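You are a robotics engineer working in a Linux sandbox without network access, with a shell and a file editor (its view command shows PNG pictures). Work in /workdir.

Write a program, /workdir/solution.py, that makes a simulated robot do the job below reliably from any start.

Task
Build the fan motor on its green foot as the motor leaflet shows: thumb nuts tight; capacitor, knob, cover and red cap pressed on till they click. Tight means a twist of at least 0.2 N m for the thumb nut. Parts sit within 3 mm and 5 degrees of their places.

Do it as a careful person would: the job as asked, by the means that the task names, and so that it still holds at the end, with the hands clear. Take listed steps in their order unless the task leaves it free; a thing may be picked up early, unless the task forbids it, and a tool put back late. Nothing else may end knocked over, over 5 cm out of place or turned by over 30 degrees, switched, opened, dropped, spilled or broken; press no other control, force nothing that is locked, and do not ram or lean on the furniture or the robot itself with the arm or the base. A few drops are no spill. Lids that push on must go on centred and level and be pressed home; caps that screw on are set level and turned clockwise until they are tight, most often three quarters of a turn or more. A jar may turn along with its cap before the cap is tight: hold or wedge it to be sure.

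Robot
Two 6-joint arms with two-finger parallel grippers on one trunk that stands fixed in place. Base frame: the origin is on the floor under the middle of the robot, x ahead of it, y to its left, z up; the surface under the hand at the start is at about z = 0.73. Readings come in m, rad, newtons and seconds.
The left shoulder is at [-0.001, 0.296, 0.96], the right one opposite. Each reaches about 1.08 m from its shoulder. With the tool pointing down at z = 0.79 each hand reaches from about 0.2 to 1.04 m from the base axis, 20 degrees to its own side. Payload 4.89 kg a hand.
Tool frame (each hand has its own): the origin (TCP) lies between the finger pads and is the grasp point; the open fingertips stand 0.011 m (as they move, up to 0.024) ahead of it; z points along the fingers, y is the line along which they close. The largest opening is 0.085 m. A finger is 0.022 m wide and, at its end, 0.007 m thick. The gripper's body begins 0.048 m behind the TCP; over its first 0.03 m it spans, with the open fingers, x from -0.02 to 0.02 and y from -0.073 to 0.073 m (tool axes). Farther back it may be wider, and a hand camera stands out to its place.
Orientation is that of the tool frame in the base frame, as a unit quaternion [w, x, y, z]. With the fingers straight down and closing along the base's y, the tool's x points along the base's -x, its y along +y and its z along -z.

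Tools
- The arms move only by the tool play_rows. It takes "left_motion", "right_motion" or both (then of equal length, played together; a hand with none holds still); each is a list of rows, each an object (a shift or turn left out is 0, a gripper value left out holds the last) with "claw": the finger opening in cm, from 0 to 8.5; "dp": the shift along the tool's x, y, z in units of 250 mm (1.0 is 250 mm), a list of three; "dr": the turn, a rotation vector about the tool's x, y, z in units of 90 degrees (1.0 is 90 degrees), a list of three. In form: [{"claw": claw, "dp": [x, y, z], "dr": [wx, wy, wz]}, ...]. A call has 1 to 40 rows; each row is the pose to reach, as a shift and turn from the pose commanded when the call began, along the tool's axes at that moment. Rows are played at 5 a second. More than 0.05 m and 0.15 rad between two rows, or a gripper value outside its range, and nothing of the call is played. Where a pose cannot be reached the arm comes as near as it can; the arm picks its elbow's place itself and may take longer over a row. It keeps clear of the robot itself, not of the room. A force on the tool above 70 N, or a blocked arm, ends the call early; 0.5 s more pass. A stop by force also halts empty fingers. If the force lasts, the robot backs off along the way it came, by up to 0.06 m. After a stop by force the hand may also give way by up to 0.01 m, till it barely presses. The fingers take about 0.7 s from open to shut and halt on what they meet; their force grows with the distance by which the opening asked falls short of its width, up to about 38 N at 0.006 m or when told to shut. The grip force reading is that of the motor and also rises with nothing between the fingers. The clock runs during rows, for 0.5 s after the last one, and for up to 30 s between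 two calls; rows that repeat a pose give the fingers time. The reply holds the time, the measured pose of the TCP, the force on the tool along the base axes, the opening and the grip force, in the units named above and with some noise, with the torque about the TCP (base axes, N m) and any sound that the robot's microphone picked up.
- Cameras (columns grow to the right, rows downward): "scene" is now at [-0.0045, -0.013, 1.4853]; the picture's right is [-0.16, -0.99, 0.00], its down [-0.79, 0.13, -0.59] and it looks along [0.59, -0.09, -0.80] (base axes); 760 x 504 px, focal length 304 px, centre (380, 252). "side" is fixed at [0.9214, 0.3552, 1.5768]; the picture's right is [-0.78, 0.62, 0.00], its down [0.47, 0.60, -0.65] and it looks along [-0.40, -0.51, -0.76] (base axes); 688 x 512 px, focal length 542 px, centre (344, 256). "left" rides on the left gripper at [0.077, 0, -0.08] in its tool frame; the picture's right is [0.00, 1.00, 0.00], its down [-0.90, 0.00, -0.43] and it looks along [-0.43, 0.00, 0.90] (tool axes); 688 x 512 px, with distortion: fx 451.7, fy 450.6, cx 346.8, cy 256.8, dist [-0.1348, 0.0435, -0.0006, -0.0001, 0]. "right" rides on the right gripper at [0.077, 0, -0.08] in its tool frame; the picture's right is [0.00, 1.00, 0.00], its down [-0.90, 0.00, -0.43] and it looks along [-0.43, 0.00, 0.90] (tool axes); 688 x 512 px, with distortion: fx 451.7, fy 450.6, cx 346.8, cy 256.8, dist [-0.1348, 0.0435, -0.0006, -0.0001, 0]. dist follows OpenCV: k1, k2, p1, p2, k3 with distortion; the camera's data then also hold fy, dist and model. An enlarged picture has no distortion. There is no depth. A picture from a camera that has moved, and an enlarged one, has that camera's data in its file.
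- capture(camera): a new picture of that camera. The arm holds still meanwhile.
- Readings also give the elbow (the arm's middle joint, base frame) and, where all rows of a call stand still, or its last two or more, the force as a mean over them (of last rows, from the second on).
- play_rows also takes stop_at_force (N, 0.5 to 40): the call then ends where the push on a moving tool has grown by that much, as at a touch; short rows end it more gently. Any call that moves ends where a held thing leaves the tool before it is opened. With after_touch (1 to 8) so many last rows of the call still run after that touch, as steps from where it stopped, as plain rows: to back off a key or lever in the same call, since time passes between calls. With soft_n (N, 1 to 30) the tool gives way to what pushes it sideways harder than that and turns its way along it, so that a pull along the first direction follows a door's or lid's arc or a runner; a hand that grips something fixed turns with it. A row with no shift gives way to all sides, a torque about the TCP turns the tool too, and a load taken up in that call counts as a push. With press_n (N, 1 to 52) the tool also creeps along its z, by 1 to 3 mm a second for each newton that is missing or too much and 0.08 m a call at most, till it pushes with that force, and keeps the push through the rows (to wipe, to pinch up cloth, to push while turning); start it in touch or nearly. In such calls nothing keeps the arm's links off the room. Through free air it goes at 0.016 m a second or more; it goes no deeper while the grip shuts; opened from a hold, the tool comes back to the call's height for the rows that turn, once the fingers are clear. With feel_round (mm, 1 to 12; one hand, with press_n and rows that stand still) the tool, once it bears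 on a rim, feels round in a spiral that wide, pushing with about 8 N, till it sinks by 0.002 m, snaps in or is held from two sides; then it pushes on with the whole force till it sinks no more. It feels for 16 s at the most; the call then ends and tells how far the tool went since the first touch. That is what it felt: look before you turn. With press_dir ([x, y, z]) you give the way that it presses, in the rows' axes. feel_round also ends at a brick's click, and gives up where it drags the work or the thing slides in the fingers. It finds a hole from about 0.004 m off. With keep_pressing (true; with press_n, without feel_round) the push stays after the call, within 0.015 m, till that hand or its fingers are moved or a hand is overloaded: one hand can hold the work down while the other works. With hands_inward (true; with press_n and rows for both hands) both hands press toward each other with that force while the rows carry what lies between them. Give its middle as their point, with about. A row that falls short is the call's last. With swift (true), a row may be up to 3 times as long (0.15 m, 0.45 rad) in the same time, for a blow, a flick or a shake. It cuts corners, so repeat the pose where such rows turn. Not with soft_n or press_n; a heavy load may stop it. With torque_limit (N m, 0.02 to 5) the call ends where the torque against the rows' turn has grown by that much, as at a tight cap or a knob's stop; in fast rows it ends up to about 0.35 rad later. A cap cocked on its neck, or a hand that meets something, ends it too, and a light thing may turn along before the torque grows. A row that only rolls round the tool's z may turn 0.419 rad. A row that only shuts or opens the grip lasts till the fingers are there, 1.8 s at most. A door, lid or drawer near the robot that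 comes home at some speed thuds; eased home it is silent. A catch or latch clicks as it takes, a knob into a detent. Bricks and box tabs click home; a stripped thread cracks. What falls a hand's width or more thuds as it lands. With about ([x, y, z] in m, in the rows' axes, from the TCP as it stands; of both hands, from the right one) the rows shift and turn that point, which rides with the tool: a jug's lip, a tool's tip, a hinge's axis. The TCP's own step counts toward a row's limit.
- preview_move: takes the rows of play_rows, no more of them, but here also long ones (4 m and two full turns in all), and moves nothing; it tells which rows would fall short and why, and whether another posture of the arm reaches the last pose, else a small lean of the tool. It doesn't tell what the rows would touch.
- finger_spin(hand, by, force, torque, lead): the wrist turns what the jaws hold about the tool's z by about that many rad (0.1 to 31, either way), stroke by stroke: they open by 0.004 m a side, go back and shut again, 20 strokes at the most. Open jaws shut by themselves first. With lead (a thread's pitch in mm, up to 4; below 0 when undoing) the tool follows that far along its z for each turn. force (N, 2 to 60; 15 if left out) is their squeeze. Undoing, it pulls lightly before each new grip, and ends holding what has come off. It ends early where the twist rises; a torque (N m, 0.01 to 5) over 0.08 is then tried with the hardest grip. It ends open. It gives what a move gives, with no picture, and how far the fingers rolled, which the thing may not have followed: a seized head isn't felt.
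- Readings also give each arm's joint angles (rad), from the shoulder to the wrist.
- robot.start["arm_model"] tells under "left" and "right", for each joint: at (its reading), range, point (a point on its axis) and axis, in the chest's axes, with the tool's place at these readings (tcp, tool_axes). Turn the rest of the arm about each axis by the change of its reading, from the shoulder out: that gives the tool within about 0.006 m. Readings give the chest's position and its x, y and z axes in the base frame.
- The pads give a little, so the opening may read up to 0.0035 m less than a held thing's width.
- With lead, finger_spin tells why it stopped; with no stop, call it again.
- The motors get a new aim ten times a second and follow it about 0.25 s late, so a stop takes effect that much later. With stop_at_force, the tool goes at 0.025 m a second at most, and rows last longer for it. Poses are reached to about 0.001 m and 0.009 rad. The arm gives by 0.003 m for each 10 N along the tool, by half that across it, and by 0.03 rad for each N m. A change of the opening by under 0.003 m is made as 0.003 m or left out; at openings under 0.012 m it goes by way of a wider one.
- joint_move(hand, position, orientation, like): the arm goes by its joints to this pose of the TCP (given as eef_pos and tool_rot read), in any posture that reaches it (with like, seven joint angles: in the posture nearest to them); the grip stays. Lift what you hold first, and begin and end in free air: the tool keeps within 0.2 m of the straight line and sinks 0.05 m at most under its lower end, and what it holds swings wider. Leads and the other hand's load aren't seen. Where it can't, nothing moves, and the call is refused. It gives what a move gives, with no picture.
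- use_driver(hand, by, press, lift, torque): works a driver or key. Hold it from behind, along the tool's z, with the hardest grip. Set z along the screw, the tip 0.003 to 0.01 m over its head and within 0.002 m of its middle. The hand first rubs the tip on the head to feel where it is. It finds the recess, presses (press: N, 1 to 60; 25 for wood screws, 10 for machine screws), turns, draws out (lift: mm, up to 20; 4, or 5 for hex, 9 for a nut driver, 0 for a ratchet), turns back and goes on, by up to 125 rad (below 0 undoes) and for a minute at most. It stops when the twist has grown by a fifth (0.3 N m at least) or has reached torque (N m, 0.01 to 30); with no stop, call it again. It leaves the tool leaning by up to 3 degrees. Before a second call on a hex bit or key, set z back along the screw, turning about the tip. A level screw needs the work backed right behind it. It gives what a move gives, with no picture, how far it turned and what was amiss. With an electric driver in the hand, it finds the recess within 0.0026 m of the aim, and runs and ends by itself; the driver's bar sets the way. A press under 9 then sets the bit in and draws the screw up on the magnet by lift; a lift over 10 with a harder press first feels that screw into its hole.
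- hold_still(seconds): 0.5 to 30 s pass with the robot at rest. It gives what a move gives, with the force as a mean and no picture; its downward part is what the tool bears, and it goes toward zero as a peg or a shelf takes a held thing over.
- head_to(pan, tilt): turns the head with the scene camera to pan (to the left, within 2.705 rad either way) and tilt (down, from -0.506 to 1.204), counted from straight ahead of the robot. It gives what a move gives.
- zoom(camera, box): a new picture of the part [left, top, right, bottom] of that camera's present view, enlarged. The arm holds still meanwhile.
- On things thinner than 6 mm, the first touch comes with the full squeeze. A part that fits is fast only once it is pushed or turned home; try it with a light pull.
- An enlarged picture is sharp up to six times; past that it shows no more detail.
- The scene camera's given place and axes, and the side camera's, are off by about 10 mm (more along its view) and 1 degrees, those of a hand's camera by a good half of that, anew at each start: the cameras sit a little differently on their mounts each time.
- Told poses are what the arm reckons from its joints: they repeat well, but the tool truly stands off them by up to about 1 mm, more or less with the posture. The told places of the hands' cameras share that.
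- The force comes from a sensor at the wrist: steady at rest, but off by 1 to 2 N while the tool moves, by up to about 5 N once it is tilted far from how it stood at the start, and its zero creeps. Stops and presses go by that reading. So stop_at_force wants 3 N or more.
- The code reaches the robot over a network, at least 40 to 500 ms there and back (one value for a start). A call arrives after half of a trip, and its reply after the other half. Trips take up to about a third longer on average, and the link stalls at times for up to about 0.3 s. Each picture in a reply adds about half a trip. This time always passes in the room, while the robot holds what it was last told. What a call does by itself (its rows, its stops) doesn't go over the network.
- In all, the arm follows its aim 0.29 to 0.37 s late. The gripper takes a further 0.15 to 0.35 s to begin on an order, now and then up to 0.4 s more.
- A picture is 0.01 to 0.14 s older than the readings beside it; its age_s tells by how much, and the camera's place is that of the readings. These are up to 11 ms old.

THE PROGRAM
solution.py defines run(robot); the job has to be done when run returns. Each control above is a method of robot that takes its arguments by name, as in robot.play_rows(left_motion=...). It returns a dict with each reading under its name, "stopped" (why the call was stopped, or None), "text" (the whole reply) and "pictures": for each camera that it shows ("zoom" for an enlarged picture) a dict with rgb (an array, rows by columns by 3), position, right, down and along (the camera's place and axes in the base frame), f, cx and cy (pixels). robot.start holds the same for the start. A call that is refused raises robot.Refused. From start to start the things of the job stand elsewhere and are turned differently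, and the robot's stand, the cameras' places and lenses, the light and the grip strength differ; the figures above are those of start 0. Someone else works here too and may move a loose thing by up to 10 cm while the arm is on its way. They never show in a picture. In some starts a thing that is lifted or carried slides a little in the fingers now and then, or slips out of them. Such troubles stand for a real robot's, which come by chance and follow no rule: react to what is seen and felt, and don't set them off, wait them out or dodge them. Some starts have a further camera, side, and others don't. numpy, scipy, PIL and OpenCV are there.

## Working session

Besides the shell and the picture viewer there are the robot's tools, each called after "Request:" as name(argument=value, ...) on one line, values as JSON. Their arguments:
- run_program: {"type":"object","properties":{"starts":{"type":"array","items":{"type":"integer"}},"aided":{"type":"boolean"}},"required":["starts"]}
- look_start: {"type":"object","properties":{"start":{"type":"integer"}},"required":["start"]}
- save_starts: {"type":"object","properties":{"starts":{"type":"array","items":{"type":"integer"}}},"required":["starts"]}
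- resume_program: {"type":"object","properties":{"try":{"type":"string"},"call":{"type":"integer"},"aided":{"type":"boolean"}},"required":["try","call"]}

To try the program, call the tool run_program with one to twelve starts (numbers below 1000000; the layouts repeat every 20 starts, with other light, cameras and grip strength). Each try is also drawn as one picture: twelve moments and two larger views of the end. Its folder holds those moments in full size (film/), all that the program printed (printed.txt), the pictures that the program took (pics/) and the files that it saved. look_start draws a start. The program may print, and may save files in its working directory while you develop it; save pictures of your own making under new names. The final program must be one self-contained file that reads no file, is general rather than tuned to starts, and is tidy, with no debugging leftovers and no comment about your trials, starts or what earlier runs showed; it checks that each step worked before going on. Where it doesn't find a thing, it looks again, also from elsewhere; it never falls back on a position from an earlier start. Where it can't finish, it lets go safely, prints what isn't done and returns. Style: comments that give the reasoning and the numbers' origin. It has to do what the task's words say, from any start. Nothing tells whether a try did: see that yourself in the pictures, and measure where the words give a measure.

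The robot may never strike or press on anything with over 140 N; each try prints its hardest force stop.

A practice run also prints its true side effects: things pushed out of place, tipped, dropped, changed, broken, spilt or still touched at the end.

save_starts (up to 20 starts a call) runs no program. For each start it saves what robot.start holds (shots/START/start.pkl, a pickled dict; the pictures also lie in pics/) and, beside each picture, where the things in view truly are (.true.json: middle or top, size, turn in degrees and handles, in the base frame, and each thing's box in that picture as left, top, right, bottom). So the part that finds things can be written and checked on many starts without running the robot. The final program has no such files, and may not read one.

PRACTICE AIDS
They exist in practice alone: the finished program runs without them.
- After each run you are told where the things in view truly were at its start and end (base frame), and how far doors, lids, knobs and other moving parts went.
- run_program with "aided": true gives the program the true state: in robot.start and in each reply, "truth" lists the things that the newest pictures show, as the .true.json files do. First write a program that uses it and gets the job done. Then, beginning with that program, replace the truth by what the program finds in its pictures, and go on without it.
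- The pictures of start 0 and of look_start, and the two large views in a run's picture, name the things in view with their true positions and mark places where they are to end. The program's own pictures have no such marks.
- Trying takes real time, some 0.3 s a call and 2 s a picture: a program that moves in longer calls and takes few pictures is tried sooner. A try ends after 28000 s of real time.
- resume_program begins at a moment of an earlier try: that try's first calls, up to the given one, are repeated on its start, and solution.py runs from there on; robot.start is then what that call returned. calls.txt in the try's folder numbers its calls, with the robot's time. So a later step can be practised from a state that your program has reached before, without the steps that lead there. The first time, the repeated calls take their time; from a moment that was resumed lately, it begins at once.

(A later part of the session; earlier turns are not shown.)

View /workdir/pics/t1.png

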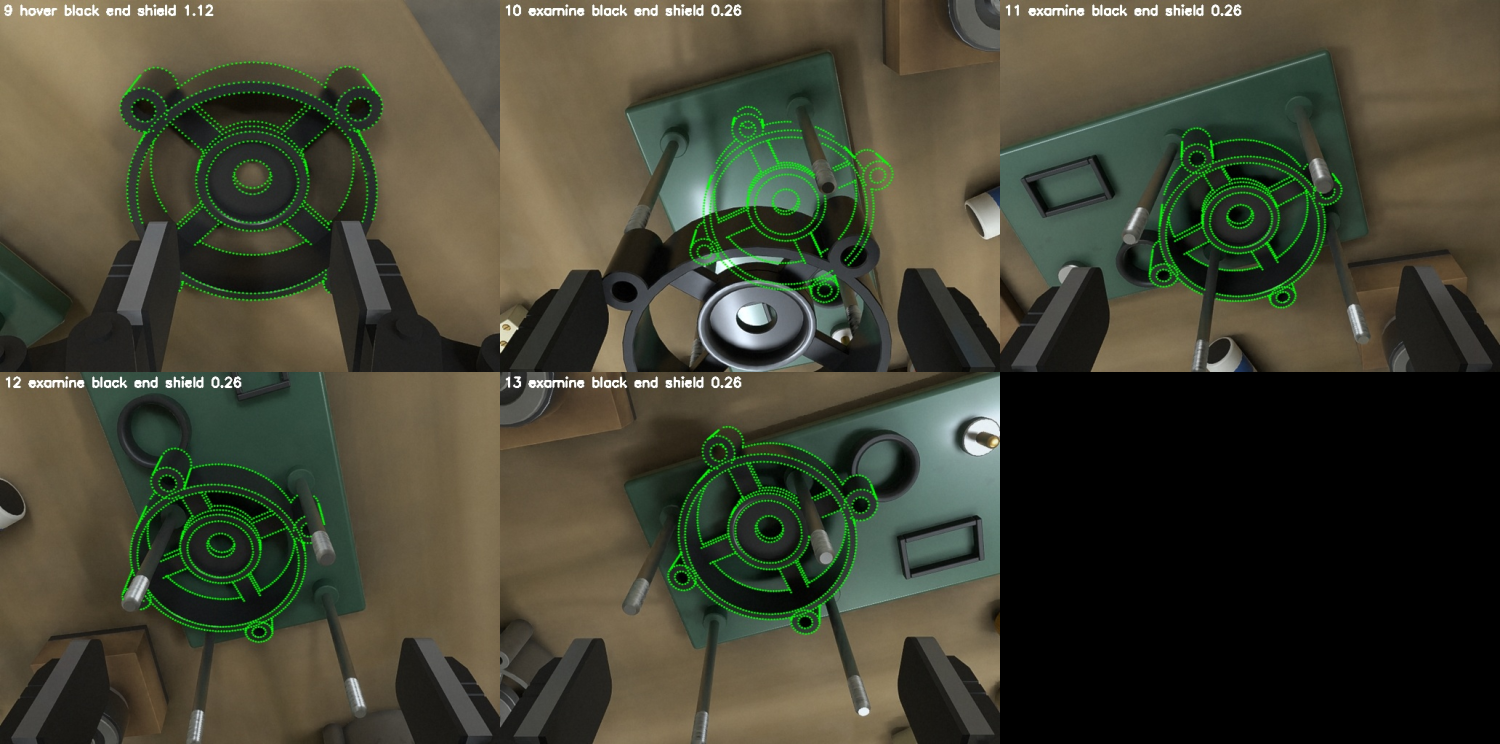

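View /workdir/pics/t.png

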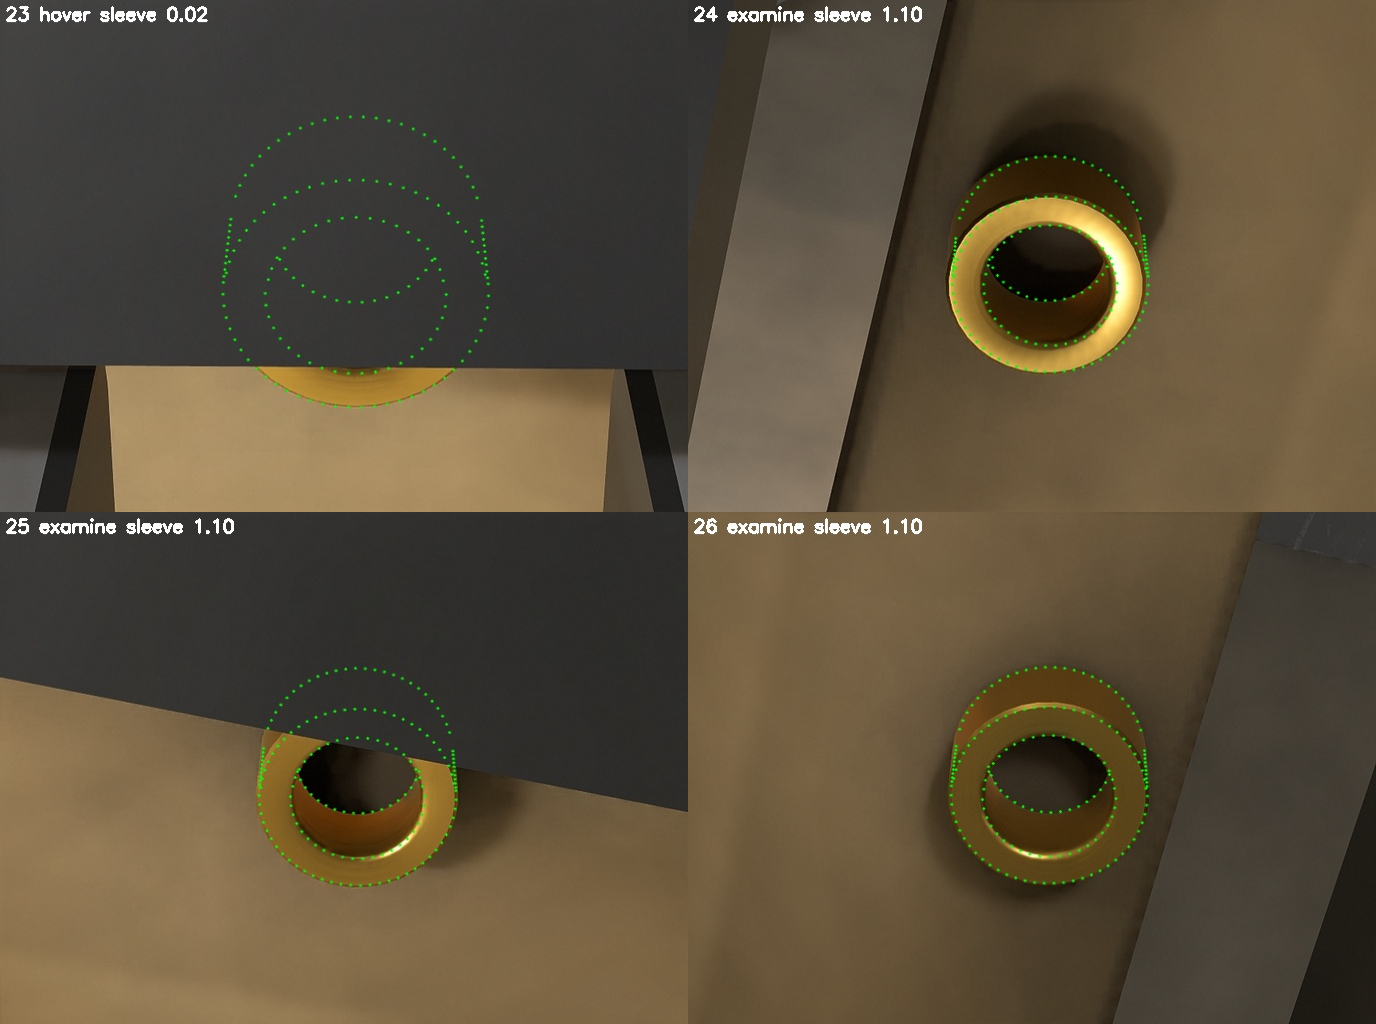

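```bash
cd /workdir && LG=1 W=260 dev/lg 21.7 "== state 0" 34 | tail -28; LG=1 W=260 dev/lg 21.10 "== state 13" 14; LG=1 W=300 dev/lg 21.11 "== state 3" 16
```

```text
hover: merit 1.12 colour 0.95 flip [468, 267] moved [0.85 0.07 0.1 ] [358.11  45.73 730.1 ] lean [ 0.16 -0.09] yaw 51.5
#106 [670s +1.0] play_rows {} R n=2 claw=-1.00 t=216.5 p=[357.8  46.5 786.5] f=[-0.4, -0.3, 0.6] tq=[0.03, -0.05, 0.02] w=44.0 g=0.0
#107 [672s +1.5] play_rows {'stop_at_force': 6.0} R n=2 claw=-1.00 t=218.8 p=[358.2  45.7 756.4] f=[0.8, -0.1, 0.8] tq=[0.0, 0.14, 0.01] w=44.0 g=0.1
at grasp: err [ 0.4  -0.2   0.38]
#108 [674s +2.0] play_rows {} R n=2 claw=0.00 t=220.7 p=[358.1  45.8 756.5] f=[0.8, 0.1, 0.5] tq=[-0.03, 0.11, 0.01] w=40.8 g=33.1
#109 [675s +1.7] play_rows {'stop_at_force': 12.0} R n=1 claw=-1.00 t=221.9 p=[358.1  45.9 764. ] f=[0.5, 0.4, -1.7] tq=[-0.08, 0.08, 0.0] w=40.8 g=32.9
#110 [677s +2.0] play_rows {} R n=3 claw=-1.00 t=223.4 p=[358.2  45.7 781. ] f=[0.0, -0.1, -1.7] tq=[0.0, 0.0, -0.01] w=40.8 g=32.8
#112 [681s +3.6] play_rows {} R n=12 claw=-1.00 t=226.7 p=[509.8  -9.4 885.7] f=[-0.1, 0.2, 0.2] tq=[-0.05, 0.01, 0.02] w=0.0 g=20.5
       stopped in row 12 (right hand): the held thing left the tool; the commanded pose is now the measured one
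SETBACK the black end shield is not in the fingers
#113 [683s +1.3] play_rows {} R n=2 claw=4.41 t=228.7 p=[509.7  -9.4 885.7] f=[0.1, 0.5, 0.2] tq=[-0.09, 0.04, 0.02] w=44.0 g=0.1
#114 [684s +1.1] play_rows {} R n=4 claw=-1.00 t=230.4 p=[509.5  -9.5 926. ] f=[0.6, -0.2, -0.3] tq=[0.01, 0.1, 0.01] w=44.0 g=0.1
#117 [688s +3.4] play_rows {} R n=20 claw=8.50 t=236.5 p=[514.3   7.2 881. ] f=[0.1, -0.6, 0.7] tq=[0.07, 0.01, 0.0] w=85.3 g=0.1
#118 [690s +2.3] play_rows {'stop_at_force': 6.0} R n=2 claw=-1.00 t=237.8 p=[514.1   8.  878.1] f=[0.0, 0.1, 1.1] tq=[-0.03, 0.03, 0.01] w=85.3 g=0.1
       stopped in row 2 (right hand): the force on the tool changed by as much as was asked; the commanded pose now lies on the row's line, as far along as the tool got
#119 [692s +1.6] zoom right
#122 [697s +4.5] play_rows {} R n=14 claw=8.50 t=242.4 p=[492.9  -4.6 875.5] f=[0.2, -0.2, 0.1] tq=[0.03, 0.03, 0.01] w=85.3 g=0.1
#123 [698s +0.9] zoom right
#126 [702s +3.1] play_rows {} R n=15 claw=8.50 t=247.2 p=[505.4 -26.  875.6] f=[-0.2, 0.3, 0.7] tq=[-0.06, 0.0, 0.0] w=85.3 g=0.0
#127 [703s +1.0] zoom right
#130 [706s +2.7] play_rows {} R n=14 claw=8.50 t=251.8 p=[526.8 -14.4 875.4] f=[-0.3, -0.4, 0.2] tq=[0.04, -0.03, 0.0] w=85.3 g=0.1
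#131 [708s +1.6] zoom right
dump 4 round
examine black end shield 4 [509.98  -9.61 756.96] [(306, 0.26, '[524.29 -20.86 764.86]', 8), (138, 0.22, '[524.29 -20.88 764.85]', 8), (73, 0.14, '[524.29 -20.89 764.82]', 8)]
#134 [743s +1.5] play_rows {} R n=5 claw=8.50 t=271.2 p=[584.6 -30.4 986. ] f=[0.3, -0.2, 0.0] tq=[0.01, 0.06, -0.02] w=85.3 g=0.1
#135 [744s +1.0] zoom right
#138 [747s +2.8] play_rows {} R n=14 claw=8.50 t=275.8 p=[490.1 -84.4 985.9] f=[0.6, 0.0, 0.5] tq=[-0.02, 0.1, 0.01] w=85.3 g=0.0
#139 [748s +1.0] zoom right
== state 13 after call 704 t=1312.8 real 2464 cpu 150 236 176
PLAN build terminal block right lean -0 width 18.1 cost 0.00 tip 8.0 crowd 4.05 0.61
    take [ 588.54 -390.94  762.4 ] lean [-0.  0.] yaw 54.2 
    put [583.49  -8.   779.34] lean [-0.  0.] yaw 90.1
#708 [2468s +2.7] play_rows {} R n=18 claw=2.81 t=1319.4 p=[ 617.8 -390.3  849. ] f=[-0.1, 0.8, 1.1] tq=[-0.11, 0.01, -0.01] w=28.8 g=0.1
#709 [2470s +1.6] play_rows {'stop_at_force': 6.0} R n=3 claw=-1.00 t=1321.9 p=[ 606.7 -391.6  828.3] f=[0.1, 0.3, 2.8] tq=[-0.1, -0.01, -0.01] w=28.8 g=0.2
       stopped in row 2 (right hand): the force on the tool changed by as much as was asked; the commanded pose now lies on the row's line, as far along as the tool got
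#710 [2471s +1.3] play_rows {} R n=3 claw=-1.00 t=1323.6 p=[ 607.2 -391.3  848.4] f=[0.0, 0.5, 0.9] tq=[-0.06, 0.01, -0.02] w=28.8 g=0.0
SETBACK the right arm was stopped on its way
PLAN build terminal block right lean -0 width 18.1 cost 0.00 tip 8.0 crowd 4.05 0.61
    take [ 588.54 -390.94  762.4 ] lean [-0.  0.] yaw -125.8 
    put [583.49  -8.   779.34] lean [-0.  0.] yaw 90.1
#714 [2475s +3.2] play_rows {} R n=25 claw=2.81 t=1331.1 p=[ 610.4 -391.3  834.5] f=[0.3, 1.0, 0.7] tq=[-0.14, 0.04, -0.02] w=28.8 g=0.1
#715 [2476s +1.0] play_rows {} R n=5 claw=2.81 t=1333.2 p=[ 610.4 -391.4  834.5] f=[-0.5, 0.3, 0.4] tq=[-0.02, -0.05, -0.03] w=28.8 g=0.0
== state 3 after call 130 t=250.5 real 639 cpu 93 237 156
#132 [642s +2.9] play_rows {} R n=15 claw=-1.00 t=255.6 p=[ 420.3 -517.6 1152.9] f=[0.1, 0.2, 0.1] tq=[-0.04, 0.0, 0.0] w=85.1 g=0.1
#133 [643s +0.6] preview_move {}
       left hand would fall short: row 13, 14 (row 13: joint 3 at its end (1 is at the shoulder); short by 0.009 m and 0.0 rad; another posture of the arm reaches the last pose)
#134 [643s +0.3] preview_move {}
       left hand would fall short: row 14, 15 (row 14: joint 3 at its end (1 is at the shoulder); short by 0.008 m and 0.017 rad; another posture of the arm reaches the last pose)
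PLAN build rotor left lean -56 width 11.8 cost 1.28 tip 99.1 crowd 2.74 0.00
    take [823.74  70.72 761.58] lean [-35.9   25.46] yaw 8.6 
    put [550.64 -54.12 864.78] lean [-27.91 -48.72] yaw -29.8
#137 [645s +0.3] preview_move {}
       left hand would fall short: row 13, 14 (row 13: joint 3 at its end (1 is at the shoulder); short by 0.035 m and 0.035 rad; another posture of the arm reaches the last pose)
#138 [646s +0.4] preview_move {}
       left hand would fall short: row 14, 15, 16 (row 14: joint 3 at its end (1 is at the shoulder); short by 0.03 m and 0.052 rad; another posture of the arm reaches the last pose)
SETBACK the left arm has no way to where it is needed
#139 [647s +0.5] preview_move {}
       left hand would fall short: row 13, 14 (row 13: joint 3 at its end (1 is at the shoulder); short by 0.009 m and 0.0 rad; another posture of the arm reaches the last pose)
```

```bash
cd /workdir && cat src/78_planner.py; ls runs/021_start8/film
```

```text
# ---------------------------------------------------------------------------------------------
# Choosing how to take a part
# ---------------------------------------------------------------------------------------------

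class Hold:
    """The tool's pose on a part that is turned about its axis by spin.

    The fingers open to wide and shut on width. gap is the least room that the hand must have.
    """

    def __init__(self, pose, spin, width, wide, cost, gap=.5):
        self.pose, self.spin, self.width, self.wide, self.cost, self.gap = pose, spin, width, wide, cost, gap


def firm_holds(kind, leans):
    """Holds with the fingers shutting along the part's y and leaning from its axis."""
    holds, (low, high) = [], kind.band
    for lean in {sign * lean for lean in leans for sign in (1, -1)}:
        R, sin, cos = DOWN @ rot(Y * lean), abs(math.sin(lean)), abs(math.cos(lean))
        inset, heights = 0., kind.tips
        if lean:
            # The part's axis crosses the pads as deep as leaves their corners 1.5 mm clear when it lies flat.
            inset = float(np.clip((kind.girth - 1.5 - 11 * cos) / sin, 2, 11))
            heights = [tip + min(inset / cos, 11 / sin) for tip in sorted({max(tip, 6) for tip in kind.tips})]
            if abs(lean) > 1.05:
                heights = [min(low + 11, (low + high) / 2)]
            if abs(lean) > 2.1:
                heights = [high - 2 - min(inset / cos, 11 / sin)]
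        for rank, height in enumerate(heights):
            pose = Pose(Z * height - R @ Z * (fingertip(kind.width) - inset), R)
            holds += [Hold(pose, spin, kind.width, kind.wide, abs(lean) + .15 * rank) for spin in kind.sides]
    return holds


def makeshift_holds(kind, pose):
    """Holds that only get a part out of a tight place: shallow, off its middle, or across its other sides."""
    holds, (low, high), size = [], kind.band, np.ptp(kind.skin, axis=0)
    pinches = [(Z * z, heading(side + PI / 2), kind.width)
               for side in kind.sides for z in (low + 2.5, (low + high) / 2, high - 2.5)]
    if kind.radius < 35:
        axes = (X, Z) if kind.period else (Z,)
        pinches += [(kind.middle, sign * axis, size @ axis) for axis in axes for sign in (1, -1)]
    for centre, across, width in pinches:
        y = pose.R @ across
        if abs(y[2]) > .6:
            continue
        z = unit(y * y[2] - Z)
        for lean, depth, aside in itertools.product((0, .35, -.35, .7, -.7), (8, 5, 2.5), (0, 5, -5, 9, -9)):
            R = rot(y * lean) @ np.column_stack([np.cross(y, z), y, z])
            tool = Pose(pose(centre) + R @ vec(aside, 0, depth - fingertip(width)), R)
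            cost = 4 / depth + (aside / 9) ** 2 + .03 * norm(centre - kind.middle)
            # The hand comes by feel, so it may graze a neighbour.
            holds.append(Hold(pose.inv() @ tool, 0., width, width + min(7, kind.wide - kind.width), cost, -.7))
    return holds


def hand_gaps(tool, opening, cloud):
    """How far from the hand those points are that are near it."""
    local = tool.inv()(cloud)
    near = (abs(local[:, 0] - 20) < 90) & (abs(local[:, 1]) < 85) & (local[:, 2] < 40)
    return np.append(hand_shape(round(opening)).distances(local[near]), 99)


def lowest(tool, opening):
    return tool(hand_skin(round(opening)))[:, 2].min()


def cheapest(options, *stages):
    """The option with the least sum of costs, or None. Later stages are worked out only where they matter.

    A stage gives an option's next cost, or a list of (cost, option) that it branches into.
    """
    order = itertools.count()
    queue = [(0., 0, next(order), option) for option in options]
    while queue:
        total, done, _, option = heapq.heappop(queue)
        if done == len(stages):
            return option
        result = stages[done](option)
        for cost, branch in result if isinstance(result, list) else [(result, option)]:
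            if cost < math.inf:
                heapq.heappush(queue, (total + cost, done + 1, next(order), branch))
    return None


class Stance:
    """The hand on a part where it is taken up (own is then the part's skin) or set down.

    frame is the part's, turned about its axis to suit the fingers.
    """

    def __init__(self, frame, hold, surroundings, own=None):
        self.frame, self.hold, self.own, (self.known, self.clutter) = frame, hold, own, surroundings
        self.tool = frame @ hold.pose
        self.tilt = math.acos(np.clip(-self.tool.axis[2], -1, 1))
        self.strains = {}

    def strain(self, arm):
        if arm not in self.strains:
            self.strains[arm] = arm.strain(self.tool) + 1.2 * self.tilt ** 2 if self.tilt < 1.1 else math.inf
        return self.strains[arm]

    def crowding(self):
        """0 where the hand has 8 mm of room, infinite where it would touch something."""
        tool, width, taking = self.tool, self.hold.width, self.own is not None
        wide = self.hold.wide if taking else min(self.hold.wide, width + 6)
        floor = self.own[:, 2].min() if taking and abs(self.frame.axis[2]) > .999 else TABLE
        # The nearest points come first, and rule most stances out.
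        if lowest(tool, width) < floor + .7 or hand_gaps(tool, wide, self.known[:700]).min() < self.hold.gap:
            return math.inf
        if taking and hand_gaps(tool, wide, self.own).min() < .3:
            return math.inf
        spare, hits = 7.5, 0.
        for back, opening in [(0, wide), (0, width)] + [(20, wide), (45, wide)] * (taking and self.tilt > .1):
            spare = min(spare, hand_gaps(tool.backed(back), opening, self.known).min() - self.hold.gap)
            # The clutter is known to 2 mm only and has stray points, so it counts by how much of it is in the way.
            hits = max(hits, np.clip(.4 - hand_gaps(tool.backed(back), opening, self.clutter) / 10, 0, 1).sum())
            if spare < 0 or hits > 60:
                return math.inf
        return 2 / (spare + .5) - .25 + .08 * hits

    def wrist_cost(self, arm):
        joints, cloud = arm.wrist(self.tool), np.vstack([self.known, self.clutter])
        hits = sum(np.sum(np.linalg.norm(cloud - joint, axis=1) < 75) for joint in joints)
        return 0. if hits < 8 and joints[:, 2].min() > TABLE + 75 else math.inf


Plan = collections.namedtuple('Plan', 'arm take put')


class Planner(Finder):
    def plan(self, thing, holds, targets, then=lambda frame: True, ask=True):
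        """The best way to carry a part to a target; None if there is none.

        targets gives, for a turn of the fingers about the part, the frames that it may be set
        down in, each with a cost. then tells if such a frame will do. ask: ask the robot about reach.
        """
        bench, kind, own, refused = self.bench, thing.kind, thing.pose(thing.kind.skin), []
        level = abs(thing.pose.axis[2]) > .999 or abs(thing.pose.axis[2]) < .001
        # The board under a part is not in the fingers' way.
        here = bench.surroundings(thing.middle, own[:, 2].min() + 4 if level else TABLE, thing)
        there = functools.cache(lambda *at: bench.surroundings(vec(*at), TABLE, thing))
        puts = {}

        def take_cost(plan):
            """Fingers that shut uphill would tip a round part; and what failed once may fail again."""
            arm, tool, hold = plan.arm, plan.take.tool, plan.take.hold
            if any(abs(snag.R[:, 1] @ tool.R[:, 1]) > .85 and lowest(tool, hold.wide) < lowest(snag, kind.wide) + 1
                   for snag in thing.snags):
                return math.inf
            return (hold.cost + plan.take.strain(arm) + .1 * (norm(arm.aim.p - arm.rest.p) < 30) + 4 * tool.R[2, 1] ** 2
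                    + sum(2 / (1 + (norm(tool.R - R) / .5) ** 4) for R in thing.failures))

        def branch(plan):
            found, hold = [], plan.take.hold
            for frame, cost in targets(hold.spin):
                if (frame, hold.pose) not in puts:
                    puts[frame, hold.pose] = Stance(frame, hold, there(*np.round(frame(kind.middle), -1)))
                put = puts[frame, hold.pose]
                found.append((cost + put.strain(plan.arm), plan._replace(put=put)))
            return found

        def reach_cost(arm, stance):
            """What is near a pose that the robot has refused is taken as refused, too."""
            marks = np.vstack([arm.wrist(stance.tool), 40 * stance.tool.R[:, 0]])
            if any(abs(marks - other).max() < 30 for other in refused):
                return math.inf
            self.use(arm)
            if self.way(arm, stance.tool, stance.hold.wide):
                return 0.
            refused.append(marks)
            return math.inf

        takes = [Stance(thing.pose.spun(hold.spin), hold, here, own) for hold in holds]
        return cheapest(
            [Plan(arm, take, None) for take in takes for arm in self.arms],
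            take_cost,
            lambda plan: plan.take.crowding,
            lambda plan: plan.take.wrist_cost(plan.arm),
            branch,
            lambda plan: plan.put.crowding,
            lambda plan: plan.put.wrist_cost(plan.arm),
            lambda plan: 0. if then(plan.put.frame) else math.inf,
            lambda plan: ask and (reach_cost(plan.arm, plan.take) or reach_cost(plan.arm, plan.put)))

    def plan_building(self, thing, step, ask=True):
        """A way to carry a part straight to its seat."""
        kind, seat = thing.kind, self.bench.foot @ step.seat
        long = kind in (ROTOR, CAPACITOR)
        # How a short part lies in the fingers is known well enough only if it was taken up level.
        if thing.pose.tilt > .05 and not long:
            return None
        any_turn = [(seat.spun(by), 0.) for by in turns(24)]

        @functools.cache
        def targets(spin):
            if not kind.period:
                return any_turn
            return [(seat.spun(spin + by), 0.) for by in turns(round(2 * PI / kind.period))]

        return self.plan(thing, firm_holds(kind, (0, .3, .62, .8, .98) if long else (0,)), targets, ask=ask)

    def resting_places(self, thing, attitudes):
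        """Frames on free spots of the table, in these attitudes and turned any way, each with a cost."""
        kind, cloud, frames = thing.kind, self.bench.cloud(thing), []
        for rank, spot in enumerate(self.bench.free_spots(kind, thing)):
            near = cloud[np.linalg.norm(cloud - spot, axis=1) < 2 * kind.radius + 20]
            for R in (rot(Z * yaw) @ attitude for yaw in turns(12) for attitude in attitudes):
                frame = Pose(spot - R @ kind.middle, R)
                frame = frame.shifted(Z * (TABLE - kind.bottom(frame)))
                if np.all(kind.shape.distances(frame.inv()(near)) > 8):
                    frames.append((frame, .15 * rank))
        return frames

    def plan_staging(self, thing, step=None):
        """A way to set a part down on a free spot, such that it can be built in from there."""
        kind = thing.kind
        # A long part is laid flat. What is upside down is turned over in two goes.
        halfway = thing.pose.tilt > 2.1 and kind not in (ROTOR, CAPACITOR)
        flat = halfway or kind is CAPACITOR or (kind is ROTOR and thing.pose.tilt > .05)
        frames = self.resting_places(thing, [rot(Y * PI / 2), rot(Y * PI / 2) @ rot(Z * PI)] if flat else [np.eye(3)])

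        @functools.cache
        def will_do(frame):
            if not step or halfway:
                return True
            before, thing.pose = (thing.pose, thing.snags), frame
            thing.snags = []
            found = self.plan_building(thing, step, ask=False)
            thing.pose, thing.snags = before
            return found is not None

        holds = firm_holds(kind, (0, .3, .62, .8, .98, 1.25, PI / 2, 1.9, 2.36))
        return self.plan(thing, holds, lambda _: frames, will_do)

    def plan_freeing(self, thing):
        """A way to get a part out into the open: level if it only leans, else as it lies."""
        frames = self.resting_places(thing, [np.eye(3) if thing.pose.tilt < .7 else thing.pose.R])
        return self.plan(thing, makeshift_holds(thing.kind, thing.pose), lambda _: frames)
00_0s.png
01_23s.png
02_55s.png
03_71s.png
04_100s.png
05_149s.png
06_200s.png
07_254s.png
08_314s.png
09_368s.png
10_465s.png
11_548s.png
```

```bash
cd /workdir && LG=1 W=230 dev/lg 21.10 "== state 12" 70 | grep -v "zoom" | tail -48 | head -44; LG=1 W=200 dev/lg 21.11 "== state 3" 60 | grep "PLAN\|take\|put"
```

```text
       stopped in row 2 (right hand): the force on the tool changed by as much as was asked; the commanded pose now lies on the row's line, as far along as the tool got
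down [0. 0.]: height 5.39 off [ 0.03 -0.2 ] force [ 1.   1.1 -3.3]
#699 [2446s +4.3] play_rows {'stop_at_force': 12} R n=2 claw=-1.00 t=1303.6 p=[628.7   7.6 798. ] f=[0.3, 0.7, -2.2] tq=[-0.14, 0.1, -0.05] w=24.8 g=30.5
       stopped in row 2 (right hand): the force on the tool changed by as much as was asked; the commanded pose now lies on the row's line, as far along as the tool got
pressed 12: height 3.27 clicks 1 [ 0.3  0.7 -2.2]
#700 [2451s +4.7] play_rows {'stop_at_force': 20} R n=2 claw=-1.00 t=1305.4 p=[628.6   7.4 793.9] f=[-2.1, 0.1, 13.9] tq=[-0.11, 0.19, -0.01] w=24.8 g=30.9
       heard: snap
pressed 20: height -0.70 clicks 2 [-2.1  0.1 13.9]
#701 [2455s +4.5] play_rows {'stop_at_force': 15} R n=2 claw=-1.00 t=1306.9 p=[628.6   7.7 793.5] f=[-5.0, -0.8, 26.0] tq=[0.11, 0.05, -0.02] w=24.8 g=31.2
pressed 15: height -0.94 clicks 2 [-5.  -0.8 26. ]
#702 [2461s +5.8] play_rows {} R n=2 claw=3.11 t=1309.7 p=[628.6   7.6 793.6] f=[0.5, 1.4, 0.3] tq=[-0.18, 0.06, -0.09] w=31.6 g=0.1
#703 [2463s +1.7] play_rows {} R n=10 claw=-1.00 t=1312.8 p=[628.2   7.9 891.8] f=[1.0, 0.7, 0.2] tq=[-0.09, 0.12, -0.02] w=31.6 g=0.1
after: merit 1.14 rel. seat [-0.15  0.27 -0.34] tilt 0.2
== state 13 after call 704 t=1312.8 real 2464 cpu 150 236 176
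PLAN build terminal block right lean -0 width 18.1 cost 0.00 tip 8.0 crowd 4.05 0.61
    take [ 588.54 -390.94  762.4 ] lean [-0.  0.] yaw 54.2 
    put [583.49  -8.   779.34] lean [-0.  0.] yaw 90.1
#708 [2468s +2.7] play_rows {} R n=18 claw=2.81 t=1319.4 p=[ 617.8 -390.3  849. ] f=[-0.1, 0.8, 1.1] tq=[-0.11, 0.01, -0.01] w=28.8 g=0.1
#709 [2470s +1.6] play_rows {'stop_at_force': 6.0} R n=3 claw=-1.00 t=1321.9 p=[ 606.7 -391.6  828.3] f=[0.1, 0.3, 2.8] tq=[-0.1, -0.01, -0.01] w=28.8 g=0.2
       stopped in row 2 (right hand): the force on the tool changed by as much as was asked; the commanded pose now lies on the row's line, as far along as the tool got
#710 [2471s +1.3] play_rows {} R n=3 claw=-1.00 t=1323.6 p=[ 607.2 -391.3  848.4] f=[0.0, 0.5, 0.9] tq=[-0.06, 0.01, -0.02] w=28.8 g=0.0
SETBACK the right arm was stopped on its way
PLAN build terminal block right lean -0 width 18.1 cost 0.00 tip 8.0 crowd 4.05 0.61
    take [ 588.54 -390.94  762.4 ] lean [-0.  0.] yaw -125.8 
    put [583.49  -8.   779.34] lean [-0.  0.] yaw 90.1
#714 [2475s +3.2] play_rows {} R n=25 claw=2.81 t=1331.1 p=[ 610.4 -391.3  834.5] f=[0.3, 1.0, 0.7] tq=[-0.14, 0.04, -0.02] w=28.8 g=0.1
#715 [2476s +1.0] play_rows {} R n=5 claw=2.81 t=1333.2 p=[ 610.4 -391.4  834.5] f=[-0.5, 0.3, 0.4] tq=[-0.02, -0.05, -0.03] w=28.8 g=0.0
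#716 [2477s +1.0] play_rows {'stop_at_force': 6.0} R n=3 claw=-1.00 t=1334.8 p=[ 606.8 -391.2  828.4] f=[-0.4, 1.0, 2.2] tq=[-0.16, 0.11, -0.03] w=28.3 g=0.1
       stopped in row 1 (right hand): the force on the tool changed by as much as was asked; the commanded pose now lies on the row's line, as far along as the tool got
#717 [2479s +1.2] play_rows {} R n=3 claw=-1.00 t=1336.5 p=[ 607.2 -391.1  847.9] f=[-0.8, 0.9, -0.2] tq=[-0.12, -0.09, -0.01] w=28.8 g=0.1
SETBACK the right arm was stopped on its way
PLAN build terminal block right lean -0 width 18.1 cost 0.00 tip 8.0 crowd 4.05 0.61
    take [ 588.54 -390.94  762.4 ] lean [-0.  0.] yaw 54.2 
    put [583.49  -8.   779.34] lean [-0.  0.] yaw 90.1
#721 [2483s +3.0] play_rows {} R n=25 claw=2.81 t=1343.8 p=[ 610.4 -391.1  834.4] f=[-0.1, 0.8, 1.5] tq=[-0.11, -0.01, -0.02] w=28.8 g=0.1
#722 [2484s +1.1] play_rows {} R n=5 claw=2.81 t=1345.9 p=[ 610.5 -391.2  834.2] f=[-0.2, 1.1, 0.9] tq=[-0.15, -0.01, -0.01] w=28.8 g=0.1
#723 [2485s +1.4] play_rows {'stop_at_force': 6.0} R n=3 claw=-1.00 t=1347.6 p=[ 606.7 -390.9  828.5] f=[-0.8, 0.8, 2.4] tq=[-0.18, 0.0, -0.04] w=28.3 g=0.0
       stopped in row 1 (right hand): the force on the tool changed by as much as was asked; the commanded pose now lies on the row's line, as far along as the tool got
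#724 [2486s +1.1] play_rows {} R n=3 claw=-1.00 t=1349.2 p=[ 607.3 -391.1  847.9] f=[-0.8, 0.3, 0.5] tq=[-0.04, -0.1, -0.03] w=28.8 g=0.1
SETBACK the right arm was stopped on its way
PLAN build terminal block right lean -0 width 18.1 cost 0.00 tip 8.0 crowd 4.05 0.61
    take [ 588.54 -390.94  762.4 ] lean [-0.  0.] yaw -125.8 
    put [583.49  -8.   779.34] lean [-0.  0.] yaw 90.1
#728 [2494s +5.7] play_rows {} R n=25 claw=2.81 t=1356.6 p=[ 610.2 -391.2  834.7] f=[-0.8, 0.3, 0.7] tq=[-0.04, -0.1, -0.02] w=28.8 g=0.1
PLAN build rotor left lean -56 width 11.8 cost 1.28 tip 99.1 crowd 2.74 0.00
    take [823.74  70.72 761.58] lean [-35.9   25.46] yaw 8.6 
    put [550.64 -54.12 864.78] lean [-27.91 -48.72] yaw -29.8
PLAN build rotor left lean -56 width 11.8 cost 1.28 tip 99.1 crowd 2.74 0.00
    take [823.74  70.72 761.58] lean [-35.9   25.46] yaw 8.6 
    put [550.64 -54.12 864.78] lean [-27.91 -48.72] yaw -29.8
PLAN build rotor left lean -56 width 11.8 cost 1.28 tip 99.1 crowd 2.74 0.00
    take [823.74  70.72 761.58] lean [-35.9   25.46] yaw 8.6 
    put [550.64 -54.12 864.78] lean [-27.91 -48.72] yaw -29.8
PLAN build rotor left lean -56 width 11.8 cost 1.28 tip 99.1 crowd 2.74 0.00
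    take [823.74  70.72 761.58] lean [-35.9   25.46] yaw 8.6 
    put [550.64 -54.12 864.78] lean [-27.91 -48.72] yaw -29.8
PLAN build rotor left lean -56 width 11.8 cost 1.28 tip 99.1 crowd 2.74 0.00
    take [823.74  70.72 761.58] lean [-35.9   25.46] yaw 8.6 
    put [550.64 -54.12 864.78] lean [-27.91 -48.72] yaw -29.8
```

View /workdir/runs/021_start10/film.png

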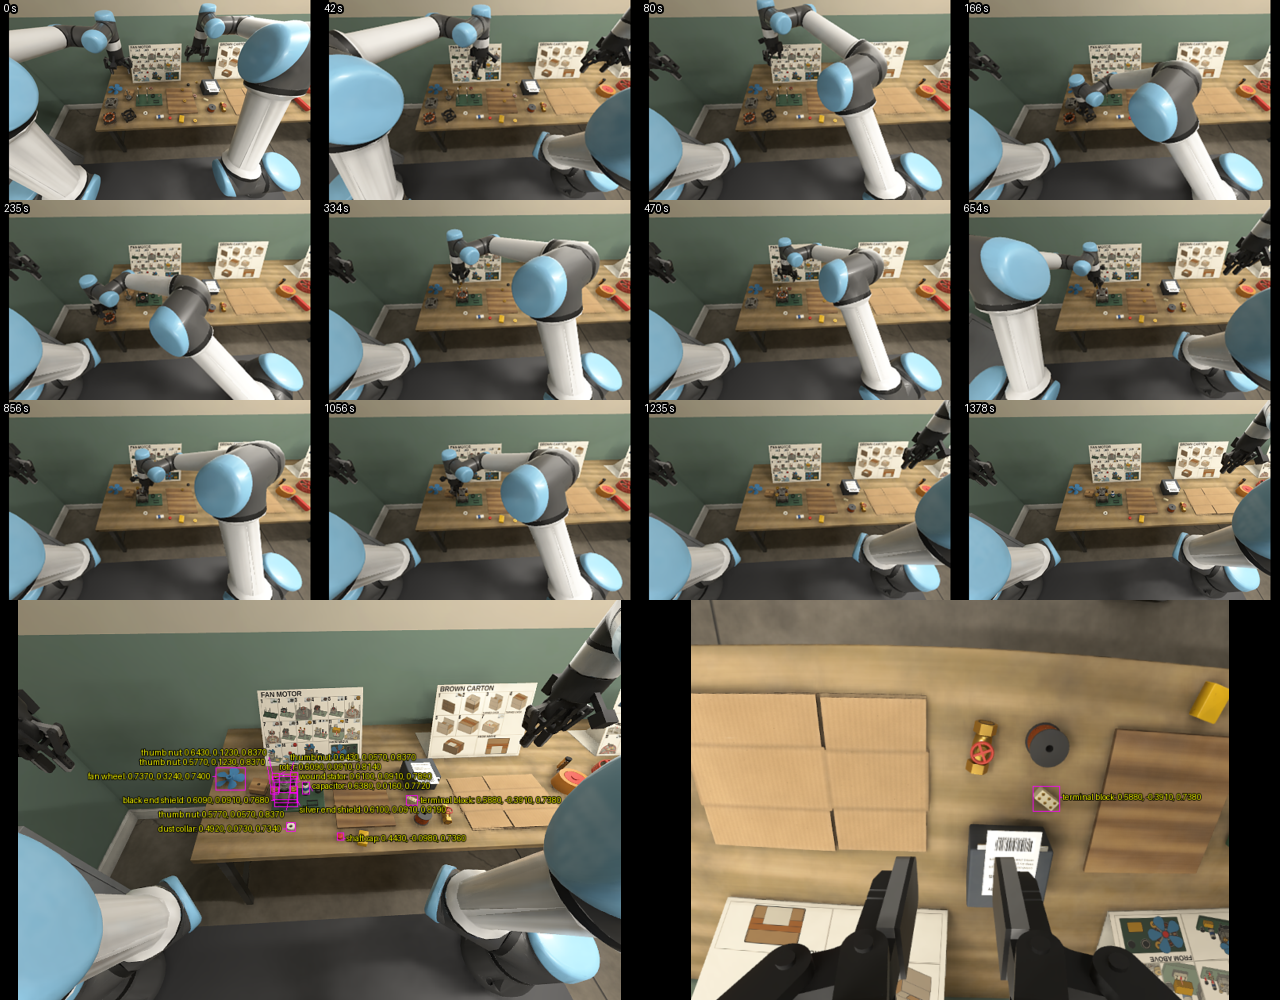

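```bash
cd /workdir && python - <<'E'
import pickle,numpy as np,re
np.set_printoptions(precision=2,suppress=True)
for i in (11,12,13):
    st=pickle.load(open(f'runs/021_start10/state_{i}.pkl','rb'));a=st['arms'][1];print(i,st['n'],a[1][0],a[1][1][:,2],a[1][1][:,0],a[2])
E
sed -n '700,712p' runs/021_start10/calls.txt | cut -c1-250; LG=1 W=330 dev/lg 21.10 "== state 12" 28 | grep -v "zoom"; ls runs/021_start10/pics | tail -4
```

```text
11 656 [ 420. -520. 1150.] [ 0.  0. -1.] [-1.  0.  0.] [ 0.31 -0.2  -0.05]
12 681 [628.94 -34.76 808.8 ] [-0.01  0.   -1.  ] [-0.75 -0.66  0.  ] [ 0.31 -0.2  -0.05]
13 704 [622.47   6.06 890.67] [ 0.43  0.38 -0.82] [-0.6  -0.55 -0.58] [ 0.31 -0.2  -0.05]
700 1305.4 s play_rows
701 1306.9 s play_rows
702 1309.7 s play_rows
703 1312.8 s play_rows
704 1313.1 s zoom
705 1314.0 s preview_move
706 1314.3 s preview_move
707 1314.8 s preview_move
708 1319.4 s play_rows
709 1321.9 s play_rows
710 1323.6 s play_rows
711 1324.2 s preview_move
712 1324.6 s preview_move
== state 12 after call 681 t=1269.8 real 2405 cpu 148 236 176
PLAN build capacitor right lean -36 width 25.1 cost 0.62 tip 27.5 crowd 0.00 0.00
    take [452.32  -8.25 754.54] lean [-54.24  -5.1 ] yaw 95.4 
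    put [629.58   7.64 794.23] lean [ 25.18 -25.06] yaw 45.1
#685 [2409s +2.3] play_rows {} R n=16 claw=3.51 t=1276.8 p=[451.5  37.4 794.2] f=[0.4, 1.1, 0.2] tq=[-0.12, 0.01, -0.04] w=35.2 g=0.2
hover: merit 1.12 colour 1.00 flip [164, 90] moved [-0.08  0.6  -0.05] [456.66 -54.68 742.5 ] lean [-89.57  -8.14] yaw -84.8
#687 [2411s +0.9] play_rows {} R n=2 claw=-1.00 t=1279.0 p=[448.2  34.6 784.9] f=[-0.3, 0.3, 0.5] tq=[-0.02, -0.04, 0.06] w=35.2 g=0.0
#688 [2413s +1.5] play_rows {'stop_at_force': 6.0} R n=3 claw=-1.00 t=1282.3 p=[454.7  -6.9 754.2] f=[-0.8, 1.9, 1.0] tq=[-0.09, -0.06, 0.09] w=35.2 g=0.1
at grasp: err [ 2.63  0.54 -0.4 ]
#689 [2414s +1.0] play_rows {} R n=2 claw=0.00 t=1284.2 p=[454.7  -6.8 754.3] f=[-0.7, 1.9, 1.2] tq=[-0.11, -0.06, 0.09] w=24.8 g=31.1
#690 [2415s +1.1] play_rows {'stop_at_force': 12.0} R n=1 claw=-1.00 t=1285.6 p=[454.5  -6.6 762.2] f=[-0.5, 1.5, -0.3] tq=[-0.16, -0.07, 0.05] w=24.8 g=30.9
#691 [2416s +1.2] play_rows {} R n=3 claw=-1.00 t=1287.2 p=[454.6  -7.  779.5] f=[-0.5, 1.7, 0.1] tq=[-0.14, -0.06, 0.06] w=24.8 g=31.2
#693 [2420s +3.6] play_rows {} R n=18 claw=-1.00 t=1292.3 p=[637.   10.6 907.6] f=[0.0, 0.7, -0.2] tq=[-0.11, -0.01, -0.08] w=24.8 g=30.8
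#694 [2426s +5.8] play_rows {'stop_at_force': 6.0} R n=3 claw=-1.00 t=1297.1 p=[629.    7.3 817.7] f=[1.0, 0.7, 0.2] tq=[-0.1, 0.13, 0.0] w=24.8 g=31.0
in hand: merit 0.97 [0.97 0.78 0.78 0.86 0.79 0.64] shift [-0.18  0.14  0.42] turn [-0.19 -0.52  0.82]
foot: support 0.57 shift [-0.24  0.06 -0.24] now [609.62  90.33 730.75] lean [-0.  0.] yaw 0.1
#697 [2436s +5.1] play_rows {} R n=2 claw=-1.00 t=1300.2 p=[628.9   7.6 810.5] f=[0.3, 1.3, -0.1] tq=[-0.18, 0.04, -0.09] w=24.8 g=31.1
#698 [2442s +5.5] play_rows {'stop_at_force': 6.0} R n=2 claw=-1.00 t=1302.0 p=[629.    7.8 800.2] f=[1.0, 1.1, -3.3] tq=[-0.18, 0.14, -0.05] w=24.8 g=31.1
       stopped in row 2 (right hand): the force on the tool changed by as much as was asked; the commanded pose now lies on the row's line, as far along as the tool got
down [0. 0.]: height 5.39 off [ 0.03 -0.2 ] force [ 1.   1.1 -3.3]
#699 [2446s +4.3] play_rows {'stop_at_force': 12} R n=2 claw=-1.00 t=1303.6 p=[628.7   7.6 798. ] f=[0.3, 0.7, -2.2] tq=[-0.14, 0.1, -0.05] w=24.8 g=30.5
       stopped in row 2 (right hand): the force on the tool changed by as much as was asked; the commanded pose now lies on the row's line, as far along as the tool got
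pressed 12: height 3.27 clicks 1 [ 0.3  0.7 -2.2]
#700 [2451s +4.7] play_rows {'stop_at_force': 20} R n=2 claw=-1.00 t=1305.4 p=[628.6   7.4 793.9] f=[-2.1, 0.1, 13.9] tq=[-0.11, 0.19, -0.01] w=24.8 g=30.9
       heard: snap
752_zoom.json
752_zoom.png
761_zoom.json
761_zoom.png
```

```bash
cd /workdir && LG=1 W=300 dev/lg 21.10 "== state 11" 40 | grep -v "zoom" | sed 's/ tq=\[[^]]*\]//'; grep -h "at grasp" runs/021_*/log.txt | awk '{gsub(/[\[\]]/,""); e=sqrt($4^2+$5^2+$6^2); if(e>1.2) print}' | head -20
```

```text
== state 11 after call 656 t=1228.7 real 2357 cpu 146 236 176
#658 [2361s +2.3] play_rows {} L n=18 claw=-1.00 t=1235.2 p=[ 400.6  510.3 1149.3] f=[0.0, 0.4, 0.8] w=30.7 g=0.0
PLAN build knob right lean -0 width 24.4 cost 0.15 tip 6.0 crowd 0.00 0.05
    take [ 761.81 -289.25  760.29] lean [-0.  0.] yaw -0.0 
    put [637.99 -32.26 782.03] lean [-0.  0.] yaw 45.1
#662 [2364s +1.8] play_rows {} R n=15 claw=3.44 t=1240.5 p=[ 785.2 -278.8  793.5] f=[-0.4, -0.2, 1.0] w=34.8 g=0.0
hover: merit 0.93 colour 0.99 flip [72, 53] moved [0.02 0.38 0.  ] [ 761.84 -288.87  730.  ] lean [ 0. -0.] yaw -0.0
#664 [2365s +0.8] play_rows {} R n=2 claw=-1.00 t=1242.7 p=[ 762.8 -290.5  779.2] f=[-0.2, 1.1, 1.5] w=34.8 g=0.1
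#665 [2366s +0.9] play_rows {'stop_at_force': 6.0} R n=2 claw=-1.00 t=1244.8 p=[ 761.  -289.4  759.7] f=[-0.5, 0.9, 1.7] w=34.8 g=0.0
at grasp: err [-0.52 -0.74 -0.65]
#666 [2368s +1.4] play_rows {} R n=2 claw=0.00 t=1246.8 p=[ 761.5 -289.4  759.7] f=[-0.2, 1.0, 1.3] w=23.2 g=30.9
#667 [2369s +1.4] play_rows {'stop_at_force': 12.0} R n=1 claw=-1.00 t=1248.2 p=[ 761.4 -289.1  767.7] f=[-0.1, 1.4, -0.1] w=23.2 g=30.9
#668 [2370s +1.4] play_rows {} R n=3 claw=-1.00 t=1249.8 p=[ 761.6 -288.3  784.8] f=[0.3, 1.3, 0.4] w=23.2 g=31.1
#670 [2375s +4.5] play_rows {} R n=14 claw=-1.00 t=1254.1 p=[646.3 -29.9 808.6] f=[-0.2, 0.0, 0.1] w=23.2 g=30.7
#671 [2377s +1.8] play_rows {'stop_at_force': 6.0} R n=2 claw=-1.00 t=1255.7 p=[638.5 -31.9 805.9] f=[-0.2, 0.9, 1.0] w=23.2 g=31.4
in hand: merit 1.03 [1.03 0.92 0.92 0.75 0.92 0.25] shift [-0.75  0.09  0.02] turn [ 0.01 -0.51 -0.  ]
foot: support 0.51 shift [0.12 0.17 0.26] now [609.86  90.27 730.99] lean [-0.  0.] yaw 0.1
#674 [2383s +1.5] play_rows {} R n=2 claw=-1.00 t=1258.8 p=[637.1 -32.9 798.5] f=[-0.5, 0.4, 1.3] w=23.2 g=30.0
#675 [2386s +3.3] play_rows {'stop_at_force': 6.0} R n=2 claw=-1.00 t=1260.4 p=[637.4 -32.4 791.4] f=[-0.1, 0.9, 0.6] w=23.2 g=30.5
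       stopped in row 1 (right hand): the force on the tool changed by as much as was asked; the commanded pose now lies on the row's line, as far along as the tool got
down [0. 0.]: height 9.68 off [-0.29 -0.07] force [-0.1  0.9  0.6]
#676 [2389s +3.6] play_rows {'stop_at_force': 12} R n=2 claw=-1.00 t=1262.2 p=[638.1 -32.2 783.1] f=[-0.3, 0.6, 2.8] w=23.2 g=31.0
       stopped in row 2 (right hand): the force on the tool changed by as much as was asked; the commanded pose now lies on the row's line, as far along as the tool got
pressed 12: height 1.38 clicks 0 [-0.3  0.6  2.8]
#677 [2394s +4.8] play_rows {'stop_at_force': 20} R n=2 claw=-1.00 t=1263.9 p=[637.5 -31.9 781.5] f=[-5.1, -1.4, 20.7] w=23.2 g=30.7
       heard: snap
pressed 20: height -0.22 clicks 1 [-5.1 -1.4 20.7]
#678 [2399s +5.1] play_rows {'stop_at_force': 15} R n=2 claw=-1.00 t=1265.5 p=[638.7 -31.1 776.4] f=[-5.6, 1.1, 24.2] w=23.2 g=30.8
pressed 15: height -5.32 clicks 1 [-5.6  1.1 24.2]
#679 [2403s +4.0] play_rows {} R n=2 claw=3.04 t=1267.8 p=[638.7 -31.  776.3] f=[-1.1, 0.6, 1.4] w=30.0 g=0.0
#680 [2404s +0.9] play_rows {} R n=5 claw=-1.00 t=1269.8 p=[637.5 -32.6 808.5] f=[-1.0, 0.5, 0.4] w=30.0 g=0.1
after: merit 0.97 rel. seat [ 0.44  0.4  -0.07] tilt 0.4
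== state 12 after call 681 t=1269.8 real 2405 cpu 148 236 176
PLAN build capacitor right lean -36 width 25.1 cost 0.62 tip 27.5 crowd 0.00 0.00
    take [452.32  -8.25 754.54] lean [-54.24  -5.1 ] yaw 95.4 
    put [629.58   7.64 794.23] lean [ 25.18 -25.06] yaw 45.1
at grasp: err  1.88 -0.36  0.2 
at grasp: err  1.15 -0.15 -0.61
at grasp: err  2.63  0.54 -0.4 
at grasp: err -0.47  0.71  1.02
at grasp: err -0.65 -0.95 -0.36
at grasp: err  0.19  0.38 -1.15
at grasp: err  0.62  0.88 -0.82
```

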